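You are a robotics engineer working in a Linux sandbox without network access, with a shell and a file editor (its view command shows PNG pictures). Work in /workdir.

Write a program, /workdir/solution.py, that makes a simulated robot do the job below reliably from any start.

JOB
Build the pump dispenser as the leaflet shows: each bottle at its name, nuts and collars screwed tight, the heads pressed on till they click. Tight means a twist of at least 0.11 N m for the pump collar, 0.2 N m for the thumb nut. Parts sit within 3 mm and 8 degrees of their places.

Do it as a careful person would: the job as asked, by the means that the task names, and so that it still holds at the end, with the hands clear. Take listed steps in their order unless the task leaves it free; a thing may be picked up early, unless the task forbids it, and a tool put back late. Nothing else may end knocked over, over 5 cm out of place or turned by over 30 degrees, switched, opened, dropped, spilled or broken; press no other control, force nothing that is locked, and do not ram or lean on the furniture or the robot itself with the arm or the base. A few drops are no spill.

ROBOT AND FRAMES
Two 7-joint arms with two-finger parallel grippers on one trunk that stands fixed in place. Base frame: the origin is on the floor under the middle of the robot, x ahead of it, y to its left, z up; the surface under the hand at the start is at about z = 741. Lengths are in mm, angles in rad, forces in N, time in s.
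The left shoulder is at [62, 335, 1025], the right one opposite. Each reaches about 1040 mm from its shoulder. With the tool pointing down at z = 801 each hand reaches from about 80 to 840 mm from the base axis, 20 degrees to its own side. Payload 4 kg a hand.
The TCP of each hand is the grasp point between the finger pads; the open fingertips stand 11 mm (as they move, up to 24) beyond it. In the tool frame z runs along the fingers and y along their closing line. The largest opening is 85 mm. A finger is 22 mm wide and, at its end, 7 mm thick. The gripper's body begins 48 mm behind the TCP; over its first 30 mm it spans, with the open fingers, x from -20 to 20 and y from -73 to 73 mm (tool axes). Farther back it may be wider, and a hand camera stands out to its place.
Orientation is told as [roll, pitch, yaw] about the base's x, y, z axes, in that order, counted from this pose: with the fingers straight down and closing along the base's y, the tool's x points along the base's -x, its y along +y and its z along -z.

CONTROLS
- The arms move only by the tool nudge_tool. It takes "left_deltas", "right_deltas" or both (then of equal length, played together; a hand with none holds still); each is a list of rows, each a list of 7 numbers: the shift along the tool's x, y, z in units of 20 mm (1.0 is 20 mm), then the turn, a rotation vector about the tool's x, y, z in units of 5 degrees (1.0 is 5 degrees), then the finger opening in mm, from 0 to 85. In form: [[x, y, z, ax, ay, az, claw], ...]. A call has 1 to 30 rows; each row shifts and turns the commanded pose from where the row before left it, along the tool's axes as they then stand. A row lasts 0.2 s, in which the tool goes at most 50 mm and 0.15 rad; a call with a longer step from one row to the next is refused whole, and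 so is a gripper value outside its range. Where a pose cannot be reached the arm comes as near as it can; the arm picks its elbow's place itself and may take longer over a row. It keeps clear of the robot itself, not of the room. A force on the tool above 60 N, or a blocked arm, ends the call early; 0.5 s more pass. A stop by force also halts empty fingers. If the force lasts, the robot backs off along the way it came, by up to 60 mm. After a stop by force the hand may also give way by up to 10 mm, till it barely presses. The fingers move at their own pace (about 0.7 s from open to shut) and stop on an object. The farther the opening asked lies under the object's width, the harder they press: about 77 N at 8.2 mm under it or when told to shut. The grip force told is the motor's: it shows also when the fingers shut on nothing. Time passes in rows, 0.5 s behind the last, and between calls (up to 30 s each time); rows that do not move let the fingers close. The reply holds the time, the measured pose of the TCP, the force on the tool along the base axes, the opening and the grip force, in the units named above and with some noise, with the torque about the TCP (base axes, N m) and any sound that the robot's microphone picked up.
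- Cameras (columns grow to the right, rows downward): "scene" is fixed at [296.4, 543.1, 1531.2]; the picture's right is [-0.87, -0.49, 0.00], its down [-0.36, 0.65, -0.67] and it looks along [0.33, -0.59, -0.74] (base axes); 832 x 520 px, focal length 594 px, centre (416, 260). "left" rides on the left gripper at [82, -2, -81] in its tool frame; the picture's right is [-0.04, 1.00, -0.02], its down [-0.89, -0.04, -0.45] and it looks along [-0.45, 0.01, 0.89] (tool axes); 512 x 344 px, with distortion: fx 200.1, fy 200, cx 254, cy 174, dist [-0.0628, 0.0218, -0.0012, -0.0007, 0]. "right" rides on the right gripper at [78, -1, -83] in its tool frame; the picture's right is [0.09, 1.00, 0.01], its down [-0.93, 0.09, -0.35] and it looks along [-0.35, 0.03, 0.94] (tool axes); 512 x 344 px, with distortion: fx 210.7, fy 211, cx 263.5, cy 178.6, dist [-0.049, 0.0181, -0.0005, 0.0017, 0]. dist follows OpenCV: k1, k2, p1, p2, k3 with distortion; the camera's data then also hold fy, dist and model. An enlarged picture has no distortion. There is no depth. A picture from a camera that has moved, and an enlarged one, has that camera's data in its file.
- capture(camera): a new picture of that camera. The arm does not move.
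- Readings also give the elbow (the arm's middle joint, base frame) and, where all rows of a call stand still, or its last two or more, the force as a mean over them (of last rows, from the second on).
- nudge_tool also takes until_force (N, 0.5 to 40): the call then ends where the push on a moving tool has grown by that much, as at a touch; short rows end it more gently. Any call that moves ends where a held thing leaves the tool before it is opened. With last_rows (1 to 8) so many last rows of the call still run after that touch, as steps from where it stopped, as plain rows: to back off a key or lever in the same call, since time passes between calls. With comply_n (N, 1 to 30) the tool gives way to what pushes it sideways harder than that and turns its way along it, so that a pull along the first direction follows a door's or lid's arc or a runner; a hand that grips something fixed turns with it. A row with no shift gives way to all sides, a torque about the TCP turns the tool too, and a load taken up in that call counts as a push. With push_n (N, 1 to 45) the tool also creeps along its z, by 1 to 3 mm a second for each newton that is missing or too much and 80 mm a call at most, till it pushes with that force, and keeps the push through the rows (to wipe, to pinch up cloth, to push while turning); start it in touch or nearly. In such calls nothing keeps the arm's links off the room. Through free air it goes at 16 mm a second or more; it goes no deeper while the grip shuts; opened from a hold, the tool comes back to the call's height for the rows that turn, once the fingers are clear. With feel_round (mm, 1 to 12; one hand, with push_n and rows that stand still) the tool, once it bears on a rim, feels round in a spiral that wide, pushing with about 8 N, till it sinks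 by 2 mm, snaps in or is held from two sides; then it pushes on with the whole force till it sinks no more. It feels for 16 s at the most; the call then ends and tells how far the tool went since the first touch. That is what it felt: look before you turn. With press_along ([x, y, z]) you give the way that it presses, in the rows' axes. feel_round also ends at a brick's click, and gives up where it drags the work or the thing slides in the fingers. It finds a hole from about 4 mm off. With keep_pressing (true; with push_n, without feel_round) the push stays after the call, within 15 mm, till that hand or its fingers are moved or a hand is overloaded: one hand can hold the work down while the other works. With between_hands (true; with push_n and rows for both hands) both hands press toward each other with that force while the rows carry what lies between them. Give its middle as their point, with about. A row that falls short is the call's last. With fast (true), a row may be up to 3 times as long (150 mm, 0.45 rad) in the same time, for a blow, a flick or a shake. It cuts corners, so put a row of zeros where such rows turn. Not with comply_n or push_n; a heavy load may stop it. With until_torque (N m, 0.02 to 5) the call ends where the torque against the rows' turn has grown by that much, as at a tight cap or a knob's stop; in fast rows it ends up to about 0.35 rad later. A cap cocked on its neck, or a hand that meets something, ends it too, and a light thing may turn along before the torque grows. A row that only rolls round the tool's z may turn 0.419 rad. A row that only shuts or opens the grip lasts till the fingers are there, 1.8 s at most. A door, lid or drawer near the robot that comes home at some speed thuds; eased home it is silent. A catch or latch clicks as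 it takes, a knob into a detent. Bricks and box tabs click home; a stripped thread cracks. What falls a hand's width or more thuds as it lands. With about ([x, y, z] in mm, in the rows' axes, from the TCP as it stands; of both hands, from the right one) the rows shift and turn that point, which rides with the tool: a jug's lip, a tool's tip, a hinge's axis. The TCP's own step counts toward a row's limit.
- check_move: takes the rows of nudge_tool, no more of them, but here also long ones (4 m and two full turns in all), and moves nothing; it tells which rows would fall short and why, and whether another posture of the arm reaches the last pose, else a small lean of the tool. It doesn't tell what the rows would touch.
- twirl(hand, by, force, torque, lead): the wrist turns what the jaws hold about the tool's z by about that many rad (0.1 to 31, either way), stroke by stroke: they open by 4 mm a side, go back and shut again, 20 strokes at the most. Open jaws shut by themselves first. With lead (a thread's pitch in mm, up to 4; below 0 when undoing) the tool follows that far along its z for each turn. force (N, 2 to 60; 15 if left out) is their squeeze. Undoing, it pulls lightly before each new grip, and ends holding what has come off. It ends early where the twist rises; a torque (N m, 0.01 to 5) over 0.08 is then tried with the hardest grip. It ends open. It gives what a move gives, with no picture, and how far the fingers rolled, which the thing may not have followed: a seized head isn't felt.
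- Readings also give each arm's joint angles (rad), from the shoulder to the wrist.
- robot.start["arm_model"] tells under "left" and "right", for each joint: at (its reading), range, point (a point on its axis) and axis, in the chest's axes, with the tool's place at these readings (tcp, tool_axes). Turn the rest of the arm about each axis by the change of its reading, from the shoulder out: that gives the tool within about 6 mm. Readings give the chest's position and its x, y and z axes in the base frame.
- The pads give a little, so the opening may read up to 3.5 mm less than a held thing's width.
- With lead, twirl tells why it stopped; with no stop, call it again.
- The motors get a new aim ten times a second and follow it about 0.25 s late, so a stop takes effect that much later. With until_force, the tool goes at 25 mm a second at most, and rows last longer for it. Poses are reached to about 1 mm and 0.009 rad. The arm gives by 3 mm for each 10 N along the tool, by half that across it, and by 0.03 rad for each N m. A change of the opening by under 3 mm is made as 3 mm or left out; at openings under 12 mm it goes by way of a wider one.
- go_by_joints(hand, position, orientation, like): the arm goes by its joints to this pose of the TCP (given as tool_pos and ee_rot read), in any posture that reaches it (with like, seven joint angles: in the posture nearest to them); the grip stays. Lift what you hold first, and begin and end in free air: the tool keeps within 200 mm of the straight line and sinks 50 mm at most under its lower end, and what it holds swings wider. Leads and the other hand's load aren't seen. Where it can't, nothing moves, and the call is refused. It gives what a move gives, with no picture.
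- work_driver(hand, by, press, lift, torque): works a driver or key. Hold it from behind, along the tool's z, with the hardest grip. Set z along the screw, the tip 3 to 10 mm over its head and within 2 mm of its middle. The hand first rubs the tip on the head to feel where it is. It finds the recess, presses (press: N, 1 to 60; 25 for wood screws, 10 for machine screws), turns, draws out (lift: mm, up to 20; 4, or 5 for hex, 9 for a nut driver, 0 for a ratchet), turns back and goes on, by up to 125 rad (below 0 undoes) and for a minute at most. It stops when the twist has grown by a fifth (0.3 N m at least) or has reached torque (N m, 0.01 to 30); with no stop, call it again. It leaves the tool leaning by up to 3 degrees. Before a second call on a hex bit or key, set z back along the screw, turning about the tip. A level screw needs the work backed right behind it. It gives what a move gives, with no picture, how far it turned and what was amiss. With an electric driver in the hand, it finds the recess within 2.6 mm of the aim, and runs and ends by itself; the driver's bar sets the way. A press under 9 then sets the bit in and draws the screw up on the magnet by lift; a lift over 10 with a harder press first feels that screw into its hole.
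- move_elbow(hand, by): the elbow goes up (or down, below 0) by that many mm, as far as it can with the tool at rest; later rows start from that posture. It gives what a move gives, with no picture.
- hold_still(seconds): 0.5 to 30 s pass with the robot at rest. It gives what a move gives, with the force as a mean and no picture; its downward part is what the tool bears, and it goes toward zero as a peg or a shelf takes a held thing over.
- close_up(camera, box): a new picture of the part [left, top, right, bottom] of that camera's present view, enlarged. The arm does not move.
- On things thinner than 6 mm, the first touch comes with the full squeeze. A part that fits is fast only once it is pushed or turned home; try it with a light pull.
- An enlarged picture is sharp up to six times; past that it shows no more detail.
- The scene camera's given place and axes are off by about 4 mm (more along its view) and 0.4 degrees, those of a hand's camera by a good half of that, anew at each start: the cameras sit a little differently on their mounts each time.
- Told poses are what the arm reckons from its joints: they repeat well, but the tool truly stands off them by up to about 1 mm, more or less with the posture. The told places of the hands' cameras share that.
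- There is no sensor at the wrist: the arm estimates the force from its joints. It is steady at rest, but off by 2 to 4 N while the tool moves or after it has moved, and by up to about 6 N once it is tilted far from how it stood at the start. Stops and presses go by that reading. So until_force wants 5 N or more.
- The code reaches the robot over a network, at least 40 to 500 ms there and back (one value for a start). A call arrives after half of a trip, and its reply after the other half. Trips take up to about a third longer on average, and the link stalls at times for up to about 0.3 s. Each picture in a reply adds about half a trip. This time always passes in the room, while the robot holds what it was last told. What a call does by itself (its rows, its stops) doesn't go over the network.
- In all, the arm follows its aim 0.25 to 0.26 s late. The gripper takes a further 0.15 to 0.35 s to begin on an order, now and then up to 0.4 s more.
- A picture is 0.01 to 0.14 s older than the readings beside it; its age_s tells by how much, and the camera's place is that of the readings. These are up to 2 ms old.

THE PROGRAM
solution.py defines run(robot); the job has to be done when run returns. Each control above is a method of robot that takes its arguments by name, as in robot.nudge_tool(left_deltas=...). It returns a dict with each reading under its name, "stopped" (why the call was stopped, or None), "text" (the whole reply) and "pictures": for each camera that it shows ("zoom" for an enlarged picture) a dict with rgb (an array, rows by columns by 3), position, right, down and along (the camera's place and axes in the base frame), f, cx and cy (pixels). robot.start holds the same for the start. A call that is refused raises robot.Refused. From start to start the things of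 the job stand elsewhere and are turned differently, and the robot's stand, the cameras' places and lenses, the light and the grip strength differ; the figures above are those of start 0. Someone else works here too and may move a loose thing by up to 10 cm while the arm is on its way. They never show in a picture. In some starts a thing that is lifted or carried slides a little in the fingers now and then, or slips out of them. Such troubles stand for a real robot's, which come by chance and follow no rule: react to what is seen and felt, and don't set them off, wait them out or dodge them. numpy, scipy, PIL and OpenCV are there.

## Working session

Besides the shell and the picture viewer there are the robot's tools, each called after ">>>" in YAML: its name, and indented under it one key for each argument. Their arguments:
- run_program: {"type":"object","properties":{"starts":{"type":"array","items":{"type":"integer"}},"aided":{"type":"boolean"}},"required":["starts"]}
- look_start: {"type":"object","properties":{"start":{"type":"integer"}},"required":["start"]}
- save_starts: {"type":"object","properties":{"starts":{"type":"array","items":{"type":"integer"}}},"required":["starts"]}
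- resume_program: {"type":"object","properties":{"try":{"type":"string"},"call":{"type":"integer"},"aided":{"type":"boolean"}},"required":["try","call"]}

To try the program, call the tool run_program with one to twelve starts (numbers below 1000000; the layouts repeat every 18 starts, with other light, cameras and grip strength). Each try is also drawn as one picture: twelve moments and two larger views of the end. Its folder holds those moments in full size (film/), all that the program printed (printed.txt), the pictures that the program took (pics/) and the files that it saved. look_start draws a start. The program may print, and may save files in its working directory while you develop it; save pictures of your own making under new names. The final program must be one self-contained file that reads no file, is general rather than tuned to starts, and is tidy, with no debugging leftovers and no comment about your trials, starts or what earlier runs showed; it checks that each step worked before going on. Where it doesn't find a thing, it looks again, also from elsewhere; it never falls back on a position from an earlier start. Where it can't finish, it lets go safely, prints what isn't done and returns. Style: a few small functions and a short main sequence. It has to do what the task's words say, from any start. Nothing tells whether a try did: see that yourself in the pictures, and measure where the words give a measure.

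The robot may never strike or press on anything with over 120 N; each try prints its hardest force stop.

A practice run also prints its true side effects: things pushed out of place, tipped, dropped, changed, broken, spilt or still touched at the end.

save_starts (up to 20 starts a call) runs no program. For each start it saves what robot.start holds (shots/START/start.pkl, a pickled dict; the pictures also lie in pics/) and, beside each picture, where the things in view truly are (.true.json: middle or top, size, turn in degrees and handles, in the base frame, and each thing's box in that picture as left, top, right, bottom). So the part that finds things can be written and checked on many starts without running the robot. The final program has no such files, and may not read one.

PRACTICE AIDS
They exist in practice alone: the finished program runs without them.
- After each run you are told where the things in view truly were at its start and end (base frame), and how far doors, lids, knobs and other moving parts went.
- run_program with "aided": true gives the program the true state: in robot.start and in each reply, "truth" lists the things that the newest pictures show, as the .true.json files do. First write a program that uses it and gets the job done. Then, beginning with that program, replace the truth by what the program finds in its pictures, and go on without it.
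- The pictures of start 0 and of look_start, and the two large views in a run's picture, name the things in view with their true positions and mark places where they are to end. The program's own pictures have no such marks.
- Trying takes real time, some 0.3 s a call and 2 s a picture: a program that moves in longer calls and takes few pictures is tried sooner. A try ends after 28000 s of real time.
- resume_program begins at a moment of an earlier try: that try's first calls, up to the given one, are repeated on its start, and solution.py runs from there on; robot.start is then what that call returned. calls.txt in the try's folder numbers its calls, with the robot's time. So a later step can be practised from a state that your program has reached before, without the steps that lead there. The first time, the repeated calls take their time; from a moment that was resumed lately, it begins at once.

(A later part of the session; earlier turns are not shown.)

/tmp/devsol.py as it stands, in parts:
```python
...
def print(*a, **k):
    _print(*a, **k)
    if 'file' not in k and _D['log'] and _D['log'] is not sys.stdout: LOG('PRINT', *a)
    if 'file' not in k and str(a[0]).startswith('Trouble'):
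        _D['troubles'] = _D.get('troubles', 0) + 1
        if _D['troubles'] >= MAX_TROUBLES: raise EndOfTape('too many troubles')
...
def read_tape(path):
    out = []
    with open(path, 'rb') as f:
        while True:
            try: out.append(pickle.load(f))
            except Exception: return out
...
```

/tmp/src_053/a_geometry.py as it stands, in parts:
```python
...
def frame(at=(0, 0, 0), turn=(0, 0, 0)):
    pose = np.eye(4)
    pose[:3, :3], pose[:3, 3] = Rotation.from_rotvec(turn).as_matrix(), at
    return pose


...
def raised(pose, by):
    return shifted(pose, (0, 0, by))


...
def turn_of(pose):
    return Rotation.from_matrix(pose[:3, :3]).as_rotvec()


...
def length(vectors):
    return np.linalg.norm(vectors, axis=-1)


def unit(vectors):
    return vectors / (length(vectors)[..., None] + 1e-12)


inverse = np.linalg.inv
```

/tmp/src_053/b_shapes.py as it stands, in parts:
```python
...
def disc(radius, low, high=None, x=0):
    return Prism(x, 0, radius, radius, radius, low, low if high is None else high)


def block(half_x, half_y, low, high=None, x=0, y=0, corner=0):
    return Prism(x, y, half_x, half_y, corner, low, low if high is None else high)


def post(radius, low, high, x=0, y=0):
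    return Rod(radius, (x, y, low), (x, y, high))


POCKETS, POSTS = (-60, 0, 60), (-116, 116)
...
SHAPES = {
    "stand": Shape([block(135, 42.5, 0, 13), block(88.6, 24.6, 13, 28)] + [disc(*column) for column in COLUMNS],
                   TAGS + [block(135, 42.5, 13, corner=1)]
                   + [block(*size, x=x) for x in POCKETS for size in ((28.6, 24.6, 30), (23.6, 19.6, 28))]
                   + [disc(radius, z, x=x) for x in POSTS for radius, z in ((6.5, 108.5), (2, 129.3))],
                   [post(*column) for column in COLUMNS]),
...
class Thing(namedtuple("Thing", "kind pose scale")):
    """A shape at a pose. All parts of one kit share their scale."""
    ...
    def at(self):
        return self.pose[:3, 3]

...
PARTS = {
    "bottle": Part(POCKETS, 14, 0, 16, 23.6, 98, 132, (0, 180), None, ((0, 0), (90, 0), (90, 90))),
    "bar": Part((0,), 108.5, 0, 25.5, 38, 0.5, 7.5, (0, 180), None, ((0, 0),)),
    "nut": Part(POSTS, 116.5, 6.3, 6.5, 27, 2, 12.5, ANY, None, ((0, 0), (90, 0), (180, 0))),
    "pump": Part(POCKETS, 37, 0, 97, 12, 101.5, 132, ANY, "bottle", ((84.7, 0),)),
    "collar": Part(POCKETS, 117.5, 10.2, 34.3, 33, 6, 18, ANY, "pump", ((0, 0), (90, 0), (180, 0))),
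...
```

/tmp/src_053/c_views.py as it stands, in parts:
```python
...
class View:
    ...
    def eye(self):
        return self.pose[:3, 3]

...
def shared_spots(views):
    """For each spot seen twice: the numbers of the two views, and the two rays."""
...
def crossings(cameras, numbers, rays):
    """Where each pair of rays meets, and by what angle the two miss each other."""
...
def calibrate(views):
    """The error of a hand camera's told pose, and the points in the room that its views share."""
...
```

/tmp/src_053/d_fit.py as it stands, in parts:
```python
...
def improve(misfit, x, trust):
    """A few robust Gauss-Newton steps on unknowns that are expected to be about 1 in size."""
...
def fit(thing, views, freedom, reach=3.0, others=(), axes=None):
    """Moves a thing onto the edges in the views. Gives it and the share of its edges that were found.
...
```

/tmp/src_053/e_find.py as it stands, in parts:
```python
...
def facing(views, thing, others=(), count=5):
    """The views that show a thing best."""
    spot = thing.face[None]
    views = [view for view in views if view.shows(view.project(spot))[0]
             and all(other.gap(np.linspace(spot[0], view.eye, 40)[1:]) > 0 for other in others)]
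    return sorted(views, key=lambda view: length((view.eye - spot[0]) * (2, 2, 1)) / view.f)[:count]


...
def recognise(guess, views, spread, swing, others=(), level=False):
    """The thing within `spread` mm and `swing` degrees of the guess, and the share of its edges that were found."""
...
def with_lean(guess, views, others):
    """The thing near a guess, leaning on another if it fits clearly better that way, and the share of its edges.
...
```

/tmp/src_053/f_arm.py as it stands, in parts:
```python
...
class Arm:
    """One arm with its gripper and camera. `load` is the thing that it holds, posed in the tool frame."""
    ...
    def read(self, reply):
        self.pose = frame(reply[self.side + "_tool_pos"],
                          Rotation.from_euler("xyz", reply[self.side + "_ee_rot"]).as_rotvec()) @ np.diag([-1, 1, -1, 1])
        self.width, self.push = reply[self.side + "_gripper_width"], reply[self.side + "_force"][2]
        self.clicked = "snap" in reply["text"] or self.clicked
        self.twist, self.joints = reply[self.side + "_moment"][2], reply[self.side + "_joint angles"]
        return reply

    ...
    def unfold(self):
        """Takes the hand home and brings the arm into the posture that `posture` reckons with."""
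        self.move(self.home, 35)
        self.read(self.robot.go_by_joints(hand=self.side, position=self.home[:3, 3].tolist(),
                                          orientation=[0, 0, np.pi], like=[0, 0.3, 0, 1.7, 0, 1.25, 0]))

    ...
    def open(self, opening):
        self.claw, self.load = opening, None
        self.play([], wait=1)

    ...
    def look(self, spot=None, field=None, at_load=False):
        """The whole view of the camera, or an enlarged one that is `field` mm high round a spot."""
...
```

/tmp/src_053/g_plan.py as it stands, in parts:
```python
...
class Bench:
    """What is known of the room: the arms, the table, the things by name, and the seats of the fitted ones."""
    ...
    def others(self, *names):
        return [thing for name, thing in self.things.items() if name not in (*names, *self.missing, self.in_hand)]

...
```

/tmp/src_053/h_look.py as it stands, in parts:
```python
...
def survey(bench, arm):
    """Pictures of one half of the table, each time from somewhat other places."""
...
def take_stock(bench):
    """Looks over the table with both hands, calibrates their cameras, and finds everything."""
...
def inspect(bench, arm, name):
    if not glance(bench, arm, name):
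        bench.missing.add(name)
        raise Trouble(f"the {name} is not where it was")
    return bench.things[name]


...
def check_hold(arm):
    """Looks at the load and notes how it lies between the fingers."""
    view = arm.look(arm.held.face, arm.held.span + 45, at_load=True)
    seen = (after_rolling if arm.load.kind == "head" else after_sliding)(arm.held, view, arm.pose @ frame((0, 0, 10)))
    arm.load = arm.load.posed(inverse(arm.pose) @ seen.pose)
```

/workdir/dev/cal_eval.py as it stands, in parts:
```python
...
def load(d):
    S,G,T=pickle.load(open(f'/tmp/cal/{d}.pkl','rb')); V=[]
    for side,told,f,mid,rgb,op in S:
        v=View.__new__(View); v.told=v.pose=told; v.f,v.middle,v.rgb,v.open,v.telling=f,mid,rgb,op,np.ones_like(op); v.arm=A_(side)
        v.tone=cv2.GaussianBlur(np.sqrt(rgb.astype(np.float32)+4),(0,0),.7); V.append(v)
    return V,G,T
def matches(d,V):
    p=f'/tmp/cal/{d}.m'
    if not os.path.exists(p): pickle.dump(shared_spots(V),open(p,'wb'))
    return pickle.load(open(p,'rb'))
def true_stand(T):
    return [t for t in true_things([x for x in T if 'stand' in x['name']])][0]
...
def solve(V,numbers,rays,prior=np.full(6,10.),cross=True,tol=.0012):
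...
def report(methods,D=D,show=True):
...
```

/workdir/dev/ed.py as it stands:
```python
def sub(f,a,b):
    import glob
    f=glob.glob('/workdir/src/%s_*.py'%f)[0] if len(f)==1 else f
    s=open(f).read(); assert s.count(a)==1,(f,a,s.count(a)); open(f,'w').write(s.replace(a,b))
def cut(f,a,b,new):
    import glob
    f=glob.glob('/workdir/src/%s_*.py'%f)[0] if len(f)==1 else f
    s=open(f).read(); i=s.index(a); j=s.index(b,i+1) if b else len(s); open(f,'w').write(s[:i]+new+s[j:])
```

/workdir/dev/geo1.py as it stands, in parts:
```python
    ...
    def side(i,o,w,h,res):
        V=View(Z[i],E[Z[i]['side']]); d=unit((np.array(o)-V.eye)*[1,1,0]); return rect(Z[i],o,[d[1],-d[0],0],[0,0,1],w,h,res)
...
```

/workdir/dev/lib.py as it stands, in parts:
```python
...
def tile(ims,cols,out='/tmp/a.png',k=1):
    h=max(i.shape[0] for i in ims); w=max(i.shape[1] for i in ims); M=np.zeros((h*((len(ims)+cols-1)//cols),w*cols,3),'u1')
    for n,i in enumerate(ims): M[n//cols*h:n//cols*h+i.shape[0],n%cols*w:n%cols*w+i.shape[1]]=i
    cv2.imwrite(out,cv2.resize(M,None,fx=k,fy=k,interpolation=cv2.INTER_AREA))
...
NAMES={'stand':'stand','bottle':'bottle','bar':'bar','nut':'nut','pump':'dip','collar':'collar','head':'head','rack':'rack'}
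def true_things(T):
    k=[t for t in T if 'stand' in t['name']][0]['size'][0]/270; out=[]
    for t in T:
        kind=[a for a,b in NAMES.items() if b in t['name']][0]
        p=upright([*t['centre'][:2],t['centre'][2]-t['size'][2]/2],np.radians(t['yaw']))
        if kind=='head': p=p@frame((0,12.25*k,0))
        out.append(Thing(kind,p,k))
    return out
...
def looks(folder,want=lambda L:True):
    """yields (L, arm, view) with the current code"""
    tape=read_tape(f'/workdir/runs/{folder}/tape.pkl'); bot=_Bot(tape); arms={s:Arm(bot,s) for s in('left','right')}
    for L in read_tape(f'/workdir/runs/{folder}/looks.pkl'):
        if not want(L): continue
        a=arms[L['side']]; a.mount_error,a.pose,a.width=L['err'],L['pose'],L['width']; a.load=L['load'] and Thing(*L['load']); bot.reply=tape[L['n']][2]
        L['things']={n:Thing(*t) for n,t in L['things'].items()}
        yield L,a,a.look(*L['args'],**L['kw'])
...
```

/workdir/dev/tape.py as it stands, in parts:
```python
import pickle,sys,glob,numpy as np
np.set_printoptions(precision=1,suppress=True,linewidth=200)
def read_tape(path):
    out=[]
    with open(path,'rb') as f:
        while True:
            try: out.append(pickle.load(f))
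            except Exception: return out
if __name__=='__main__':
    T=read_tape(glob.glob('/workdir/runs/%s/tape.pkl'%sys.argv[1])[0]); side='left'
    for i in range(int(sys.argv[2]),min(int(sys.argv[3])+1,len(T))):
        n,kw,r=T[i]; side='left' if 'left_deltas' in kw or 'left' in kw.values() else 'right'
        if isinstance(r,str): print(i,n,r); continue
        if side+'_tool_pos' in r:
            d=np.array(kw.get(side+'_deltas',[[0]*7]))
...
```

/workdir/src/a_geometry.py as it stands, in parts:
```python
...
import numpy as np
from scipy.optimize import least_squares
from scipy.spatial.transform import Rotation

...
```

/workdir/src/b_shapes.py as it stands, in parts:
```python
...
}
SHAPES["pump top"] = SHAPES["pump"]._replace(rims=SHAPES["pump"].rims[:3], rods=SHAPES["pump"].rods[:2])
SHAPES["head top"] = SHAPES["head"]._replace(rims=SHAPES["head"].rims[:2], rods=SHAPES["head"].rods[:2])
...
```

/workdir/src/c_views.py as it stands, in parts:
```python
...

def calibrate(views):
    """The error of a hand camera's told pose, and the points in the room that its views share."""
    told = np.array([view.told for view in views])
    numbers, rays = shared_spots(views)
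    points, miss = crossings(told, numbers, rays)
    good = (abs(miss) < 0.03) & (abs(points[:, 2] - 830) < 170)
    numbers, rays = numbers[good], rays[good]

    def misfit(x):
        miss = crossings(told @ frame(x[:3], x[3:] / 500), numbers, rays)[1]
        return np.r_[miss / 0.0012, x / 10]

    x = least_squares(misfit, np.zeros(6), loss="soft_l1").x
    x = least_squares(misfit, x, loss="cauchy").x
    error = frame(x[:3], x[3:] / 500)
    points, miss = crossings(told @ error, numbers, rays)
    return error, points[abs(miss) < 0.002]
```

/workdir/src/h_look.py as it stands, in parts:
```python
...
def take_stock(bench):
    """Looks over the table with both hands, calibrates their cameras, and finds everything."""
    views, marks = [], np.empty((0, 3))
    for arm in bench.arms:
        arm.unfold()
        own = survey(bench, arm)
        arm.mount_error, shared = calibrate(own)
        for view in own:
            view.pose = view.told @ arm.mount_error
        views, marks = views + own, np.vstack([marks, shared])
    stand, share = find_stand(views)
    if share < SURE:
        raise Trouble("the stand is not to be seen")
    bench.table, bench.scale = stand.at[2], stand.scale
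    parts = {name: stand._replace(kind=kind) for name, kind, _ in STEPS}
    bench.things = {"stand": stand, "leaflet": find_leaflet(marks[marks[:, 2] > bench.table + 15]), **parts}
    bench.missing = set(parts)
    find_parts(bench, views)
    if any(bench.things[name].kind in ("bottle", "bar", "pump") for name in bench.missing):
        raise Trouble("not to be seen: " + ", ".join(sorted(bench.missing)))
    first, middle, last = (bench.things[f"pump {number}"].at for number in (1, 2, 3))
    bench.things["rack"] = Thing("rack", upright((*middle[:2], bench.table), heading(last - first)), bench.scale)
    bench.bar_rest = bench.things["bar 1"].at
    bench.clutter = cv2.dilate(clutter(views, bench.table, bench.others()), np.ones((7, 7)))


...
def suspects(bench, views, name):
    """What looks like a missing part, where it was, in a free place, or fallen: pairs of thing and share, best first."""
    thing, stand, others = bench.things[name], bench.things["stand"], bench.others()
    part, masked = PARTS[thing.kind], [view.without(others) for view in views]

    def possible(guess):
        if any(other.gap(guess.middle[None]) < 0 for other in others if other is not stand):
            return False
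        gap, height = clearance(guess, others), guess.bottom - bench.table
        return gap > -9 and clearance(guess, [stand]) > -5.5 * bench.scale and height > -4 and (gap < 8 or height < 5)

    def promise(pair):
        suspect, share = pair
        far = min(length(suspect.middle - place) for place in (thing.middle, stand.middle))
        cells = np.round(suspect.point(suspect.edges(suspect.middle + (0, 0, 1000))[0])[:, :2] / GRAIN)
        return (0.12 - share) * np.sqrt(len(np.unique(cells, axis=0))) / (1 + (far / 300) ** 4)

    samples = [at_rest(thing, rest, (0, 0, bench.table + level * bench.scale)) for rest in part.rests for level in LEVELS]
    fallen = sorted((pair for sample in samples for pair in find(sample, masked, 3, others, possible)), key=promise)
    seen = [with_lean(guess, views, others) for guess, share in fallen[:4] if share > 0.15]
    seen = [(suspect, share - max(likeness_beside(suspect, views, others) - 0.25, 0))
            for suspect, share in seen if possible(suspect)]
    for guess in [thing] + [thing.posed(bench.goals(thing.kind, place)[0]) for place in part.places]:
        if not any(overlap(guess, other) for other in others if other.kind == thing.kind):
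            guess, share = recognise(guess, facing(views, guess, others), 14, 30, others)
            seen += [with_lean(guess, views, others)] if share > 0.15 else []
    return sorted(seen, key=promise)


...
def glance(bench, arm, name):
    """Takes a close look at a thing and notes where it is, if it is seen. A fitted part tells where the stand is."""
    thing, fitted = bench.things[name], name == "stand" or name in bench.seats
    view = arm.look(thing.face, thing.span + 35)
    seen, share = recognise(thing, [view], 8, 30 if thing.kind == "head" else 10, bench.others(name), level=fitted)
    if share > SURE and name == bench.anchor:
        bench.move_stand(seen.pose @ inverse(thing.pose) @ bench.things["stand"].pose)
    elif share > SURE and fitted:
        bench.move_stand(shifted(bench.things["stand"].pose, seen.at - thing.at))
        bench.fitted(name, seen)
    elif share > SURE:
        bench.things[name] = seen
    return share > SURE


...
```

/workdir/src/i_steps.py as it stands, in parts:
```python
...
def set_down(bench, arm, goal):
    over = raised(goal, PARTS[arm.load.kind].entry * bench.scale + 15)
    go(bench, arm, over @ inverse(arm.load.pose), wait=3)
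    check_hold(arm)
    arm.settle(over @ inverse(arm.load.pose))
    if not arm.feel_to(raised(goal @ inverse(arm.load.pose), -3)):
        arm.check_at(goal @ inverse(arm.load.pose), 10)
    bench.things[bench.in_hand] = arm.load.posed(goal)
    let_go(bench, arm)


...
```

View /tmp/a.png

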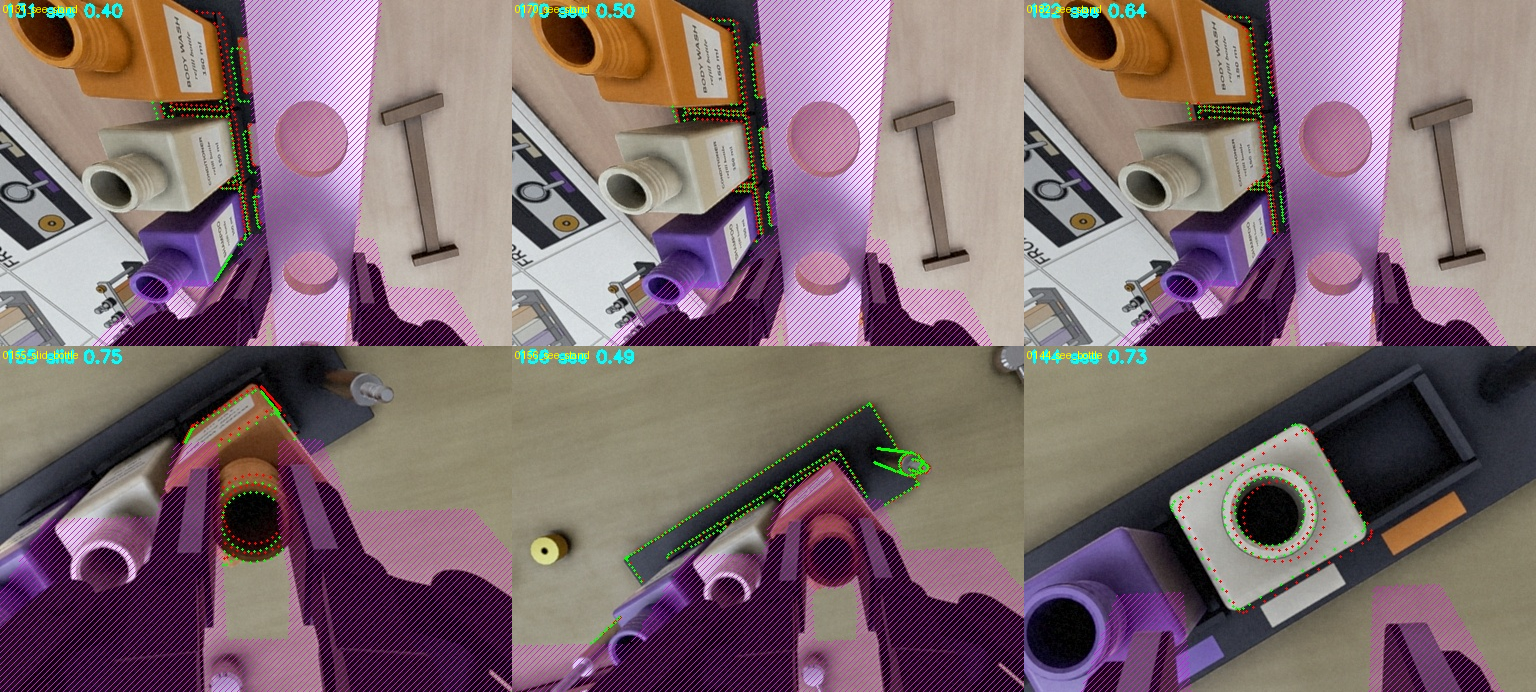

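```bash
cd /workdir; export OMP_NUM_THREADS=1 OPENBLAS_NUM_THREADS=1; cat > /tmp/t.py <<'EOF'
exec(open('/workdir/dev/cal_eval.py').read())
SHAPES['filled']=SHAPES['stand']._replace(rims=SHAPES['stand'].rims+[disc(r,133.3,x=x) for x in POCKETS for r in (8.7,11.7)])
SHAPES['filled2']=SHAPES['filled']._replace(rims=SHAPES['filled'].rims+[block(22.7,18.7,107,x=x,corner=2.5) for x in POCKETS],rods=SHAPES['stand'].rods+[post(11.8,109,133,x) for x in POCKETS])
R=[]
for d in D:
    V,G,T=load(d); E=solve(V,*matches(d,V),np.full(6,2.),tol=.0015)
    for v in V: v.pose=v.told@E[int(v.arm.side=='right')]
    g=true_stand(T); s0,_=fit(g,facing(V,g,count=10),(4,4,3,0,0,3,3),4)
    for L,a,v in looks(d,lambda L:L['load'] and L['load'][0]=='bar' and L['args'] and not L['kw']):
        v.pose=v.told@E[int(a.side=='right')]; dz=s0.at[2]-L['table']
        th={n:Thing(t.kind,raised(t.pose,dz),s0.scale if n!='leaflet' else t.scale) for n,t in L['things'].items()}
        o=[t for n,t in th.items() if n not in('stand','bar 1')]; tr=[t for t in L['truth'] if 'stand' in t['name']]
        if not tr: continue
        row=[]
        for k in ('stand','filled','filled2'):
            s,sh=recognise(th['stand']._replace(kind=k),[v],8,10,o,level=True); row.append([*(s.at[:2]-tr[0]['centre'][:2]),np.degrees(s.yaw)-tr[0]['yaw'],sh])
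        R.append(row); print(d[9:].rjust(5),L['n'],a.side[0],*['| %4.1f %4.1f y%4.1f %.2f'%tuple(r) for r in row])
R=np.array(R); print(np.sqrt((R[:,:,:3]**2).mean(0)),np.median(abs(R),0))
EOF
cat > /tmp/t2.py <<'EOF'
exec(open('/workdir/dev/cal_eval.py').read())
from scipy.sparse import lil_matrix
def solve2(V,numbers,rays,pf=0.,pv=0.,pb=0.,tol=.0015):
    told=np.array([v.told for v in V]); own=np.array([v.arm.side=='right' for v in V])*1
    E0=solve(V,numbers,rays); points,miss=crossings(told@E0[own],numbers,rays); good=(abs(miss)<.006)&(abs(points[:,2]-830)<170)
    numbers,rays=numbers[good],rays[good]
    F=lambda x:np.array([frame(y[:3],y[3:]/500) for y in x.reshape(-1,6)])
    def f(x):
        r=rays.copy(); r[...,2]*=1+pf*x[12:14][own[numbers]]/100
        C=told@F(x[26:]*pv) if pv else told
        B=frame((600,0,900))@F(x[14:26]*pb)@frame((-600,0,-900))
        return np.r_[crossings(B[own]@C@F(x[:12])[own],numbers,unit(r))[1]/tol,x[:12]/np.tile((1.5,1.5,3,1.5,1.5,1.5),2),x[12:]]
    x=np.zeros(26+(108 if pv else 0)); x[:12]=np.ravel([np.r_[e[:3,3],turn_of(e)*500] for e in E0])
    for _ in range(2):
        m=f(x); J=np.transpose([(f(x+s)-m)/.01 for s in np.eye(len(x))*.01]); c=np.zeros(len(x))
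        for _ in range(6):
            w=1/(1+(m+J@c)**2); w[-len(x):]=1; c=-np.linalg.solve((J.T*w)@J,(J.T*w)@m)
        x=x+c
    if pf: FS.append(x[12:14]*pf)
    return F(x[:12])
FS=[]
report({'plain':solve2,'f':lambda *a:solve2(*a,pf=.5),'view.3':lambda *a:solve2(*a,pv=.3),'base':lambda *a:solve2(*a,pb=.6)},show=False); print(np.mean(FS),np.std(FS))
EOF
(python3 /tmp/t2.py > /tmp/o1 2>&1 &) ; time python3 /tmp/t.py; sleep 60; cat /tmp/o1
```

```text
   30 133 r |  0.3 -0.3 y 0.1 0.70 |  0.3 -0.5 y-0.1 0.75 |  0.3 -0.5 y-0.1 0.74
   33 140 r | -0.1 -0.8 y 0.0 0.69 | -0.0 -0.6 y-0.1 0.68 | -0.1 -0.6 y-0.1 0.67
   42 159 r | -1.5  0.2 y 0.0 0.66 | -1.1 -0.5 y-0.1 0.67 | -1.2 -0.5 y-0.1 0.68
   43 127 r | -0.5 -0.1 y-0.1 0.60 | -0.3 -0.0 y-0.1 0.67 | -0.3 -0.1 y-0.0 0.65
   44 129 r |  0.1 -0.0 y 0.6 0.84 |  0.1 -0.1 y 0.6 0.85 |  0.1 -0.1 y 0.6 0.85
   45 129 r |  0.3  0.4 y-0.2 0.71 |  0.2  0.5 y-0.4 0.73 |  0.2  0.5 y-0.4 0.75
   46 126 r |  0.1 -0.3 y 0.3 0.78 |  0.2 -0.1 y 0.1 0.80 |  0.2 -0.1 y 0.1 0.79
   47 129 l | -0.2  0.6 y-0.0 0.81 | -0.2  0.7 y-0.0 0.85 | -0.1  0.7 y-0.0 0.79
   49 129 r | -0.5 -1.0 y 0.2 0.80 | -0.3 -1.3 y 0.2 0.76 | -0.2 -1.3 y 0.2 0.71
   50 144 r | -0.3 -0.4 y-0.1 0.61 | -0.1 -0.6 y-0.2 0.65 | -0.1 -0.6 y-0.2 0.64
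   54 128 r |  0.3 -0.4 y 0.7 0.74 |  0.6 -0.9 y 0.5 0.75 |  0.6 -1.0 y 0.5 0.74
   55 131 r | -0.8  0.8 y 0.2 0.70 | -0.5  0.6 y 0.3 0.62 | -0.4  0.6 y 0.3 0.63
   56 127 r | -0.5  1.3 y-0.1 0.57 | -0.3  1.0 y-0.2 0.58 | -0.1  1.1 y-0.4 0.64
   59 128 r |  0.2 -0.2 y 0.2 0.64 |  0.2 -0.1 y 0.2 0.64 |  0.2 -0.1 y 0.2 0.64
   52 147 l |  0.4  0.9 y 0.1 0.78 |  0.5  0.6 y 0.1 0.81 |  0.5  0.5 y 0.1 0.78
   53 133 l |  0.3  1.6 y 0.4 0.72 |  0.5  1.8 y 0.3 0.73 |  0.6  1.8 y 0.3 0.65
   56 133 r | -0.1  0.4 y 0.1 0.56 |  0.1  0.3 y-0.0 0.57 |  0.3  0.3 y-0.1 0.62
   57 149 r |  0.3  0.9 y 0.4 0.71 |  0.2  0.6 y 0.4 0.74 |  0.1  0.5 y 0.3 0.73
   58 130 r |  0.6  0.1 y-0.1 0.82 |  0.6  0.2 y-0.1 0.76 |  0.5  0.2 y-0.1 0.74
   74 130 r | -0.3 -0.4 y 0.1 0.60 | -0.1 -0.7 y-0.1 0.65 | -0.0 -0.7 y-0.1 0.69
 1002 128 r |  0.4 -0.4 y 0.4 0.77 |  0.4 -0.2 y 0.2 0.80 |  0.4 -0.2 y 0.2 0.76
 1003 132 r |  0.3 -0.2 y 0.4 0.78 |  0.3 -0.2 y 0.3 0.81 |  0.3 -0.2 y 0.3 0.79
 1005 129 r |  0.9 -1.2 y 0.5 0.69 |  0.9 -1.2 y 0.5 0.75 |  0.8 -1.3 y 0.5 0.76
 1006 130 r |  0.3 -0.8 y-0.2 0.61 |  0.5 -1.0 y-0.4 0.65 |  0.6 -1.1 y-0.4 0.66
 1008 226 r |  0.3 -0.3 y 0.5 0.70 |  0.8 -0.1 y 0.5 0.71 |  0.8 -0.2 y 0.4 0.71
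 1011 144 r |  0.1 -0.3 y-0.1 0.69 |  0.1 -0.2 y-0.1 0.70 | -0.0 -0.2 y-0.1 0.68
 1012 131 r |  1.2 -0.1 y-0.2 0.68 |  1.2  0.1 y-0.5 0.70 |  1.2  0.1 y-0.5 0.71
 1013 199 r | -0.5  0.5 y 0.6 0.83 | -0.5  0.3 y 0.4 0.78 | -0.5  0.2 y 0.5 0.76
 1014 128 r | -0.3  0.6 y-0.5 0.76 | -0.2  0.4 y-0.3 0.81 | -0.2  0.4 y-0.3 0.80
 1015 130 r | -0.4 -0.2 y 0.4 0.84 | -0.4 -0.3 y 0.3 0.80 | -0.4 -0.4 y 0.3 0.78
 1016 129 r | -1.0 -0.5 y 0.5 0.71 | -0.9 -0.8 y 0.6 0.64 | -0.8 -0.8 y 0.6 0.60
 1017 130 r | -0.8 -0.1 y-0.1 0.63 | -0.8  0.1 y-0.0 0.67 | -0.9  0.1 y-0.0 0.68
 1018 203 r | -0.3 -0.4 y 0.3 0.78 |  0.0 -0.5 y-0.1 0.80 |  0.0 -0.6 y-0.1 0.80
 1018 212 r | -0.8 -0.4 y 0.4 0.81 | -0.5 -0.7 y-0.0 0.80 | -0.5 -0.8 y 0.0 0.80
 1019 131 l |  6.6  7.5 y 1.9 0.40 |  1.0 -0.2 y 0.3 0.76 |  0.9 -0.1 y 0.4 0.72
 1019 170 l |  2.9 -0.6 y 0.7 0.50 |  0.8 -0.5 y 0.3 0.73 |  0.8 -0.5 y 0.3 0.70
 1019 182 l |  5.8  4.2 y 3.3 0.39 |  1.0 -0.3 y 0.2 0.71 |  0.9 -0.3 y 0.2 0.70
 1019 193 l |  0.4 -0.0 y 0.5 0.58 |  0.4  0.0 y 0.5 0.62 |  0.4  0.0 y 0.5 0.56
 1020 129 r |  1.3 -0.6 y 0.6 0.56 |  1.0 -0.3 y 0.3 0.65 |  1.0 -0.3 y 0.3 0.62
 1020 169 r |  1.4 -0.9 y 0.6 0.55 |  1.1 -0.4 y 0.2 0.64 |  1.1 -0.4 y 0.2 0.63
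 1020 209 r |  1.6 -1.0 y 0.6 0.58 |  1.3 -0.6 y 0.3 0.66 |  1.3 -0.5 y 0.3 0.64
 1020 222 r |  1.2 -0.8 y 0.4 0.56 |  1.2 -0.4 y 0.3 0.64 |  1.1 -0.4 y 0.3 0.63
 1020 235 r |  1.4 -1.0 y 0.4 0.54 |  1.3 -0.6 y 0.3 0.58 |  1.2 -0.6 y 0.2 0.58
 1020 312 l |  0.2 -0.3 y-0.0 0.79 |  0.1 -0.2 y-0.1 0.72 |  0.1 -0.2 y-0.1 0.66
 1021 132 r |  0.7 -0.2 y-0.0 0.62 |  0.7 -0.3 y-0.2 0.63 |  0.7 -0.4 y-0.2 0.60
 1021 144 r |  0.3 -0.4 y-0.2 0.65 |  0.4 -0.7 y-0.3 0.65 |  0.4 -0.7 y-0.3 0.63
 1022 272 r | -1.6  0.9 y-0.2 0.68 | -1.2  0.4 y-0.4 0.71 | -1.1  0.4 y-0.4 0.70
 1023 131 r |  0.4  0.1 y 0.2 0.71 |  0.4  0.1 y 0.1 0.75 |  0.4  0.1 y 0.1 0.76
[[1.5 1.4 0.7]
 [0.7 0.6 0.3]
 [0.6 0.6 0.3]] [[0.4 0.4 0.3 0.7]
 [0.4 0.4 0.3 0.7]
 [0.4 0.4 0.3 0.7]]
plain rms 0.93 worst [1.5 1.6 1.9 2.1] z -0.35+-0.99 share 0.735
f rms 0.98 worst [1.7 1.7 1.7 2. ] z 0.66+-1.27 share 0.722
view.3 rms 0.91 worst [1.5 1.5 1.5 1.6] z -0.25+-0.97 share 0.734
base rms 1.01 worst [1.7 1.8 1.9 2.1] z -0.39+-1.01 share 0.710
0.32241143161291586 0.31819476184646356
real	1m9.146s
user	1m5.958s
sys	0m2.410s
```

```bash
cd /workdir; export OMP_NUM_THREADS=1 OPENBLAS_NUM_THREADS=1; cat > /tmp/t2.py <<'EOF'
exec(open('/workdir/dev/cal_eval.py').read())
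def solve3(V,numbers,rays,pv=(.3,.3),pm=2.,tols=(.005,.0025,.0012,.0012),trust=1):
    told=np.array([v.told for v in V]); own=np.array([v.arm.side=='right' for v in V])*1
    points,miss=crossings(told,numbers,rays); good=(abs(miss)<.03)&(abs(points[:,2]-830)<170)
    numbers,rays=numbers[good],rays[good]
    F=lambda x,k:np.array([frame(s,t/500) for s,t in x.reshape(-1,2,3)*k])
    x=np.zeros(120)
    for tol in tols: x=improve(lambda x:crossings(told@F(x[12:],np.array(pv)[:,None])@F(x[:12],pm)[own],numbers,rays)[1]/tol,x,trust)
    return F(x[:12],pm)
from functools import partial as P
M=np.array([[1.5,1.5,3],[1.5,1.5,1.5]])
if sys.argv[1]=='a': report({'.3':solve3,'.15':P(solve3,pv=(.15,.15)),'.5':P(solve3,pv=(.5,.5)),'M':P(solve3,pm=M)},show=False)
else: report({'t':P(solve3,pv=(.4,.1)),'r':P(solve3,pv=(.1,.4)),'tol.8':P(solve3,tols=(.005,.002,.0008,.0008)),'3':P(solve3,tols=(.004,.002,.001))},show=False)
EOF
(python3 /tmp/t2.py a > /tmp/o1 2>&1 &) ; time python3 /tmp/t2.py b; sleep 25; cat /tmp/o1
```

```text
t rms 0.98 worst [1.6 1.6 1.6 2. ] z -0.14+-0.99 share 0.730
r rms 0.94 worst [1.6 1.6 1.7 1.7] z -0.17+-0.97 share 0.729
tol.8 rms 0.95 worst [1.6 1.6 1.6 1.9] z -0.18+-0.97 share 0.730
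3 rms 0.96 worst [1.6 1.6 1.7 1.9] z -0.15+-0.98 share 0.730
.3 rms 0.96 worst [1.6 1.6 1.7 1.9] z -0.14+-0.98 share 0.729
.15 rms 0.95 worst [1.6 1.6 1.6 1.9] z -0.22+-0.98 share 0.732
.5 rms 0.98 worst [1.6 1.6 1.8 1.9] z -0.02+-1.04 share 0.727
M rms 0.96 worst [1.6 1.6 1.7 1.9] z -0.15+-0.99 share 0.729
real	1m32.326s
user	1m31.110s
sys	0m0.232s
```

```bash
cd /workdir; export OMP_NUM_THREADS=1 OPENBLAS_NUM_THREADS=1; cat > /tmp/t2.py <<'EOF'
exec(open('/workdir/dev/cal_eval.py').read())
def solve3(V,numbers,rays,pv=.25,pm=2.,tols=(.006,.0025,.0012,.0012),gate=5,trust=1,far=0):
    told=np.array([v.told for v in V]); own=np.array([v.arm.side=='right' for v in V])*1
    F=lambda x,k:np.array([frame(s,t/500) for s,t in x.reshape(-1,2,3)*k])
    x=np.zeros(120); meet=lambda x:crossings(told@F(x[12:],pv)@F(x[:12],pm)[own],numbers,rays)
    for tol in tols:
        points,miss=meet(x); good=(abs(miss)<gate*tol)&(abs(points[:,2]-830)<170)
        if far: good&=length(points[:,None]-told[numbers][...,:3,3]).min(1)>far
        numbers,rays=numbers[good],rays[good]
        x=improve(lambda x:meet(x)[1]/tol,x,trust)
    return F(x[:12],pm)
from functools import partial as P
M=np.array([[1.5,1.5,3],[1.5,1.5,1.5]])
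if sys.argv[1]=='a': report({'.25':solve3,'far':P(solve3,far=120),'0':P(solve3,pv=0.001),'M':P(solve3,pm=M)},show=False)
else: report({'g4':P(solve3,gate=4),'long':P(solve3,tols=(.006,.003,.002,.0012,.0012,.0012,.0012)),'tr':P(solve3,trust=.4)},show=False)
EOF
(python3 /tmp/t2.py a > /tmp/o1 2>&1 &) ; time python3 /tmp/t2.py b; sleep 25; cat /tmp/o1
```

```text
g4 rms 0.93 worst [1.5 1.5 1.5 1.7] z -0.24+-0.97 share 0.732
long rms 0.93 worst [1.5 1.5 1.6 1.7] z -0.24+-0.97 share 0.732
tr rms 0.92 worst [1.5 1.5 1.6 1.6] z -0.23+-0.97 share 0.733
.25 rms 0.93 worst [1.5 1.5 1.6 1.7] z -0.24+-0.97 share 0.732
far rms 0.93 worst [1.5 1.5 1.6 1.7] z -0.24+-0.97 share 0.732
0 rms 0.93 worst [1.5 1.7 1.8 2. ] z -0.36+-1.00 share 0.735
M rms 0.93 worst [1.5 1.5 1.6 1.7] z -0.26+-0.99 share 0.732
real	1m10.665s
user	1m9.923s
sys	0m0.210s
```

```bash
cd /workdir; cat > /tmp/e.py <<'EOF'
exec(open('dev/ed.py').read())
cut('c','def calibrate(views):',None,'''def calibrate(views):
    """Corrects the told poses of the hand cameras, in arms and views. Gives the points in the room that views share."""
    told, owners = np.array([view.told for view in views]), [int(view.arm.sign < 0) for view in views]
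    numbers, rays = shared_spots(views)

    def errors(x, size):
        return np.array([frame(shift, turn / 500) for shift, turn in size * x.reshape(-1, 2, 3)])

    def meet(x):
        """The crossings with some errors of the two mounts and smaller ones of each pose of an arm."""
        return crossings(told @ errors(x[12:], 0.25) @ errors(x[:12], 2)[owners], numbers, rays)

    x = np.zeros(12 + 6 * len(views))
    for tolerance in (0.006, 0.0025, 0.0012, 0.0012):
        points, miss = meet(x)
        good = (abs(miss) < 5 * tolerance) & (abs(points[:, 2] - 830) < 170)
        numbers, rays = numbers[good], rays[good]
        x = improve(lambda x: meet(x)[1] / tolerance, x, 0.4)
    for view, error in zip(views, errors(x[:12], 2)[owners]):
        view.arm.mount_error, view.pose = error, view.told @ error
    points, miss = meet(x)
    return points[abs(miss) < 0.002]


''')
sub('a','from scipy.optimize import least_squares\n','')
cut('h','    views, marks = [], np.empty((0, 3))','    stand, share = find_stand','''    views = []
    for arm in bench.arms:
        arm.unfold()
        views += survey(bench, arm)
    marks = calibrate(views)
''')
sub('b','''SHAPES["pump top"] =''','''SHAPES["filled stand"] = SHAPES["stand"]._replace(
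    rims=SHAPES["stand"].rims + [disc(radius, 133.3, x=x) for x in POCKETS for radius in (8.7, 11.7)])
SHAPES["pump top"] =''')
sub('h','''seen += [with_lean(guess, views, others)] if share > 0.15 else []''','''seen += [with_lean(guess, views, bench.others("rack"))] if share > 0.15 else []''')
sub('h','''    view = arm.look(thing.face, thing.span + 35)
''','''    view = arm.look(thing.face, thing.span + 35)
    if name == "stand" and "bottle 3" in bench.seats:
        thing = thing._replace(kind="filled stand")
''')
sub('i','''    check_hold(arm)
    inspect(bench, arm, bench.anchor)
    if part.base:
''','''    check_hold(arm)
    bench.failed.append(pose)
    inspect(bench, arm, bench.anchor)
    bench.failed.pop()
    if part.base:
''')
EOF
python3 /tmp/e.py; grep -n least_squares src/*; cat > /tmp/t.py <<'EOF'
exec(open('/workdir/dev/lib.py').read())
for d in sys.argv[1:]:
    X=list(looks(d,lambda L:L['n']<=44 and not L['args']))[:18]; V=[v for _,_,v in X]; b=Bench(X[0][1].robot); b.arms=[X[0][1],X[-1][1]]
    Arm.unfold=lambda s:None; survey=lambda b,a:[v for v in V if v.arm is a]
    L=[L for L in read_tape(f'runs/{d}/looks.pkl') if L['things']][0]; old={n:Thing(*t) for n,t in L['things'].items()}
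    t0=time.time()
    try: take_stock(b)
    except Trouble as e: print(d,'TROUBLE',e); continue
    T=true_things(list({(t['name'],*t['centre']):t for x in X for t in x[0]['truth'] if 'rest' not in t['name'] and any(k in t['name'] for k in NAMES.values())}.values()))
    err=[min([length(x.at[:2]-t.at[:2]) for x in T if x.kind==t.kind]) for n,t in b.things.items() if t.kind in PARTS and n not in b.missing]
    lf,lo=b.things['leaflet'],old['leaflet']
    print(d[9:].rjust(5),'%.0fs'%(time.time()-t0),'missing',b.missing or '-',L['missing'] or '-','err max %.1f'%max(err),'order',all(length(b.things[f'bottle {i}'].at-old[f'bottle {i}'].at)<6 for i in (1,2,3)),'scale %.3f'%(b.scale/T[0].scale),'leaflet',(inverse(lo.pose)@lf.pose)[:3,3].round(),'w %.0f %.0f'%(400*lo.scale,400*lf.scale),flush=True)
EOF
export OMP_NUM_THREADS=1 OPENBLAS_NUM_THREADS=1; time (cat /tmp/l.txt | xargs -P2 -n19 timeout 570 python3 /tmp/t.py)
```

```text
   30 38s missing - - err max 1.7 order True scale 1.003 leaflet [ 3. -0. -0.] w 475 466
   74 43s missing - - err max 2.1 order True scale 1.000 leaflet [ 0. -1. -1.] w 480 479
   33 42s missing - - err max 1.1 order True scale 0.998 leaflet [ 1. -2. -1.] w 439 436
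 1002 41s missing - - err max 1.5 order True scale 0.998 leaflet [ 1. -1.  0.] w 429 423
   42 42s missing - - err max 2.7 order True scale 1.000 leaflet [5. 2. 2.] w 488 491
 1003 40s missing - - err max 1.4 order True scale 1.002 leaflet [ 7.  0. -0.] w 440 452
   43 38s missing - - err max 2.1 order True scale 1.003 leaflet [-0.  2.  0.] w 485 485
 1005 40s missing - - err max 1.5 order True scale 1.000 leaflet [ 1. -1. -1.] w 431 432
   44 40s missing - - err max 1.2 order True scale 1.001 leaflet [0. 0. 1.] w 440 441
 1006 40s missing - - err max 2.1 order True scale 1.001 leaflet [-2. -1. -1.] w 462 466
   45 43s missing - - err max 2.6 order True scale 0.997 leaflet [ 2. -0.  2.] w 461 457
 1008 41s missing - - err max 1.2 order True scale 1.004 leaflet [ 0.  1. -0.] w 484 485
   46 42s missing - - err max 1.1 order True scale 1.001 leaflet [-5.  1. -1.] w 474 461
 1011 42s missing - - err max 1.5 order True scale 1.001 leaflet [ 2. -2.  0.] w 488 471
   47 42s missing - - err max 2.6 order True scale 0.997 leaflet [-0.  1.  1.] w 422 426
 1012 42s missing - - err max 1.3 order True scale 1.001 leaflet [ 4. -1.  1.] w 436 441
   49 38s missing - - err max 1.1 order True scale 0.999 leaflet [2. 2. 1.] w 426 424
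 1013 42s missing - {'head 3'} err max 1.6 order True scale 1.003 leaflet [0. 5. 0.] w 383 384
   50 40s missing - - err max 1.0 order True scale 0.999 leaflet [ 1. -0. -1.] w 454 453
 1014 44s missing - - err max 1.7 order True scale 1.003 leaflet [ 0. -2. -0.] w 477 476
   54 45s missing - - err max 1.0 order True scale 1.002 leaflet [-0.  0.  0.] w 486 487
 1015 42s missing - - err max 1.7 order True scale 1.001 leaflet [-2. -1.  3.] w 477 474
   55 42s missing - - err max 1.6 order True scale 1.000 leaflet [-0.  2.  0.] w 445 442
 1016 41s missing - - err max 1.5 order True scale 1.002 leaflet [-1. -1.  1.] w 443 436
   56 44s missing - - err max 2.4 order True scale 0.999 leaflet [ 1.  0. -0.] w 479 478
 1017 44s missing - - err max 1.9 order True scale 1.000 leaflet [1. 0. 0.] w 467 469
real	9m30.016s
user	18m47.522s
sys	0m1.912s
```

```bash
cd /workdir; cp /tmp/t.py dev/stock_eval.py; cat > /tmp/t.py <<'EOF'
exec(open('/workdir/dev/lib.py').read())
# how well a pump scores at each of the rack's places, there or not, in every later survey and set of close-ups
for d in sys.argv[1:]:
    Ls=read_tape(f'runs/{d}/looks.pkl'); L0=[L for L in Ls if L['things']][0]; P=[Thing(*L0['things'][f'pump {i}']) for i in (1,2,3)]
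    log=open(f'runs/{d}/log.txt').read().split('\n'); ns=sorted({int(l.split()[0]) for l in log if 'TRACK_DOWN pump' in l or 'TRACK_DOWN head' in l})[:4]
    groups=[[L['n'] for L in Ls if not L['args'] and L['n']<=n][-18:] for n in ns]
    if '1015' in d: groups+=[[L['n'] for L in Ls if L['n']<=n][-3:] for n in (342,405,469,535)]
    X={L['n']:(L,v) for L,a,v in looks(d,lambda L:any(L['n'] in g for g in groups))}
    for g in groups:
        L=X[g[-1]][0]; V=[X[n][1] for n in g]; out=[]
        for p in P:
            o=[t for n,t in L['things'].items() if n!='rack' and n not in L['missing'] and length(t.at-p.at)>10]
            there=any('dip' in t['name'] and length(np.array(t['centre'])-p.middle)<10 for n in g for t in X[n][0]['truth'])
            gs,sh=recognise(p,facing(V,p,o),14,30,o); s,sh2=with_lean(gs,V,o); out.append('%s %.2f %.2f (%.0f)'%('THERE' if there else 'gone ',sh,sh2,length(s.face-p.face)))
        print(d,g[-1],' | '.join(out),flush=True)
EOF
export OMP_NUM_THREADS=1 OPENBLAS_NUM_THREADS=1; time (echo 053_start1015 052_start1000 052_start1001 053_start1022 | xargs -P2 -n2 timeout 570 python3 /tmp/t.py)
```

```text
053_start1015 336 gone  0.18 0.17 (20) | THERE 0.57 0.57 (1) | THERE 0.60 0.60 (0)
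052_start1001 628 THERE 0.46 0.46 (1) | THERE 0.58 0.58 (0) | THERE 0.56 0.55 (1)
053_start1015 399 gone  0.27 0.20 (20) | THERE 0.60 0.58 (1) | THERE 0.52 0.52 (0)
052_start1001 788 gone  0.19 0.18 (17) | THERE 0.51 0.50 (0) | THERE 0.51 0.50 (1)
053_start1015 463 gone  0.19 0.20 (15) | THERE 0.58 0.57 (1) | THERE 0.57 0.57 (0)
052_start1001 869 gone  0.20 0.21 (4) | THERE 0.50 0.50 (2) | THERE 0.51 0.51 (1)
053_start1015 529 gone  0.20 0.21 (4) | THERE 0.57 0.57 (1) | THERE 0.60 0.60 (0)
053_start1015 342 gone  0.15 0.15 (19) | THERE 0.58 0.59 (1) | THERE 0.57 0.57 (0)
052_start1001 948 gone  0.17 0.18 (6) | gone  0.17 0.17 (4) | gone  0.19 0.16 (22)
053_start1015 405 gone  0.18 0.19 (17) | THERE 0.57 0.55 (0) | THERE 0.50 0.50 (0)
053_start1015 469 gone  0.15 0.16 (4) | THERE 0.57 0.58 (1) | THERE 0.57 0.58 (0)
053_start1022 788 gone  0.17 0.18 (20) | gone  0.10 0.10 (1) | gone  0.17 0.16 (22)
053_start1015 535 gone  0.17 0.18 (3) | THERE 0.55 0.55 (1) | THERE 0.49 0.49 (0)
052_start1000 972 gone  0.18 0.18 (5) | THERE 0.37 0.36 (0) | THERE 0.38 0.38 (0)
052_start1000 1028 gone  0.17 0.17 (19) | THERE 0.33 0.33 (0) | THERE 0.42 0.42 (0)
052_start1000 1084 gone  0.14 0.14 (20) | THERE 0.46 0.47 (0) | THERE 0.48 0.47 (0)
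052_start1000 1140 gone  0.16 0.14 (5) | THERE 0.40 0.38 (0) | THERE 0.36 0.37 (0)
real	0m14.750s
user	0m19.615s
sys	0m1.374s
```

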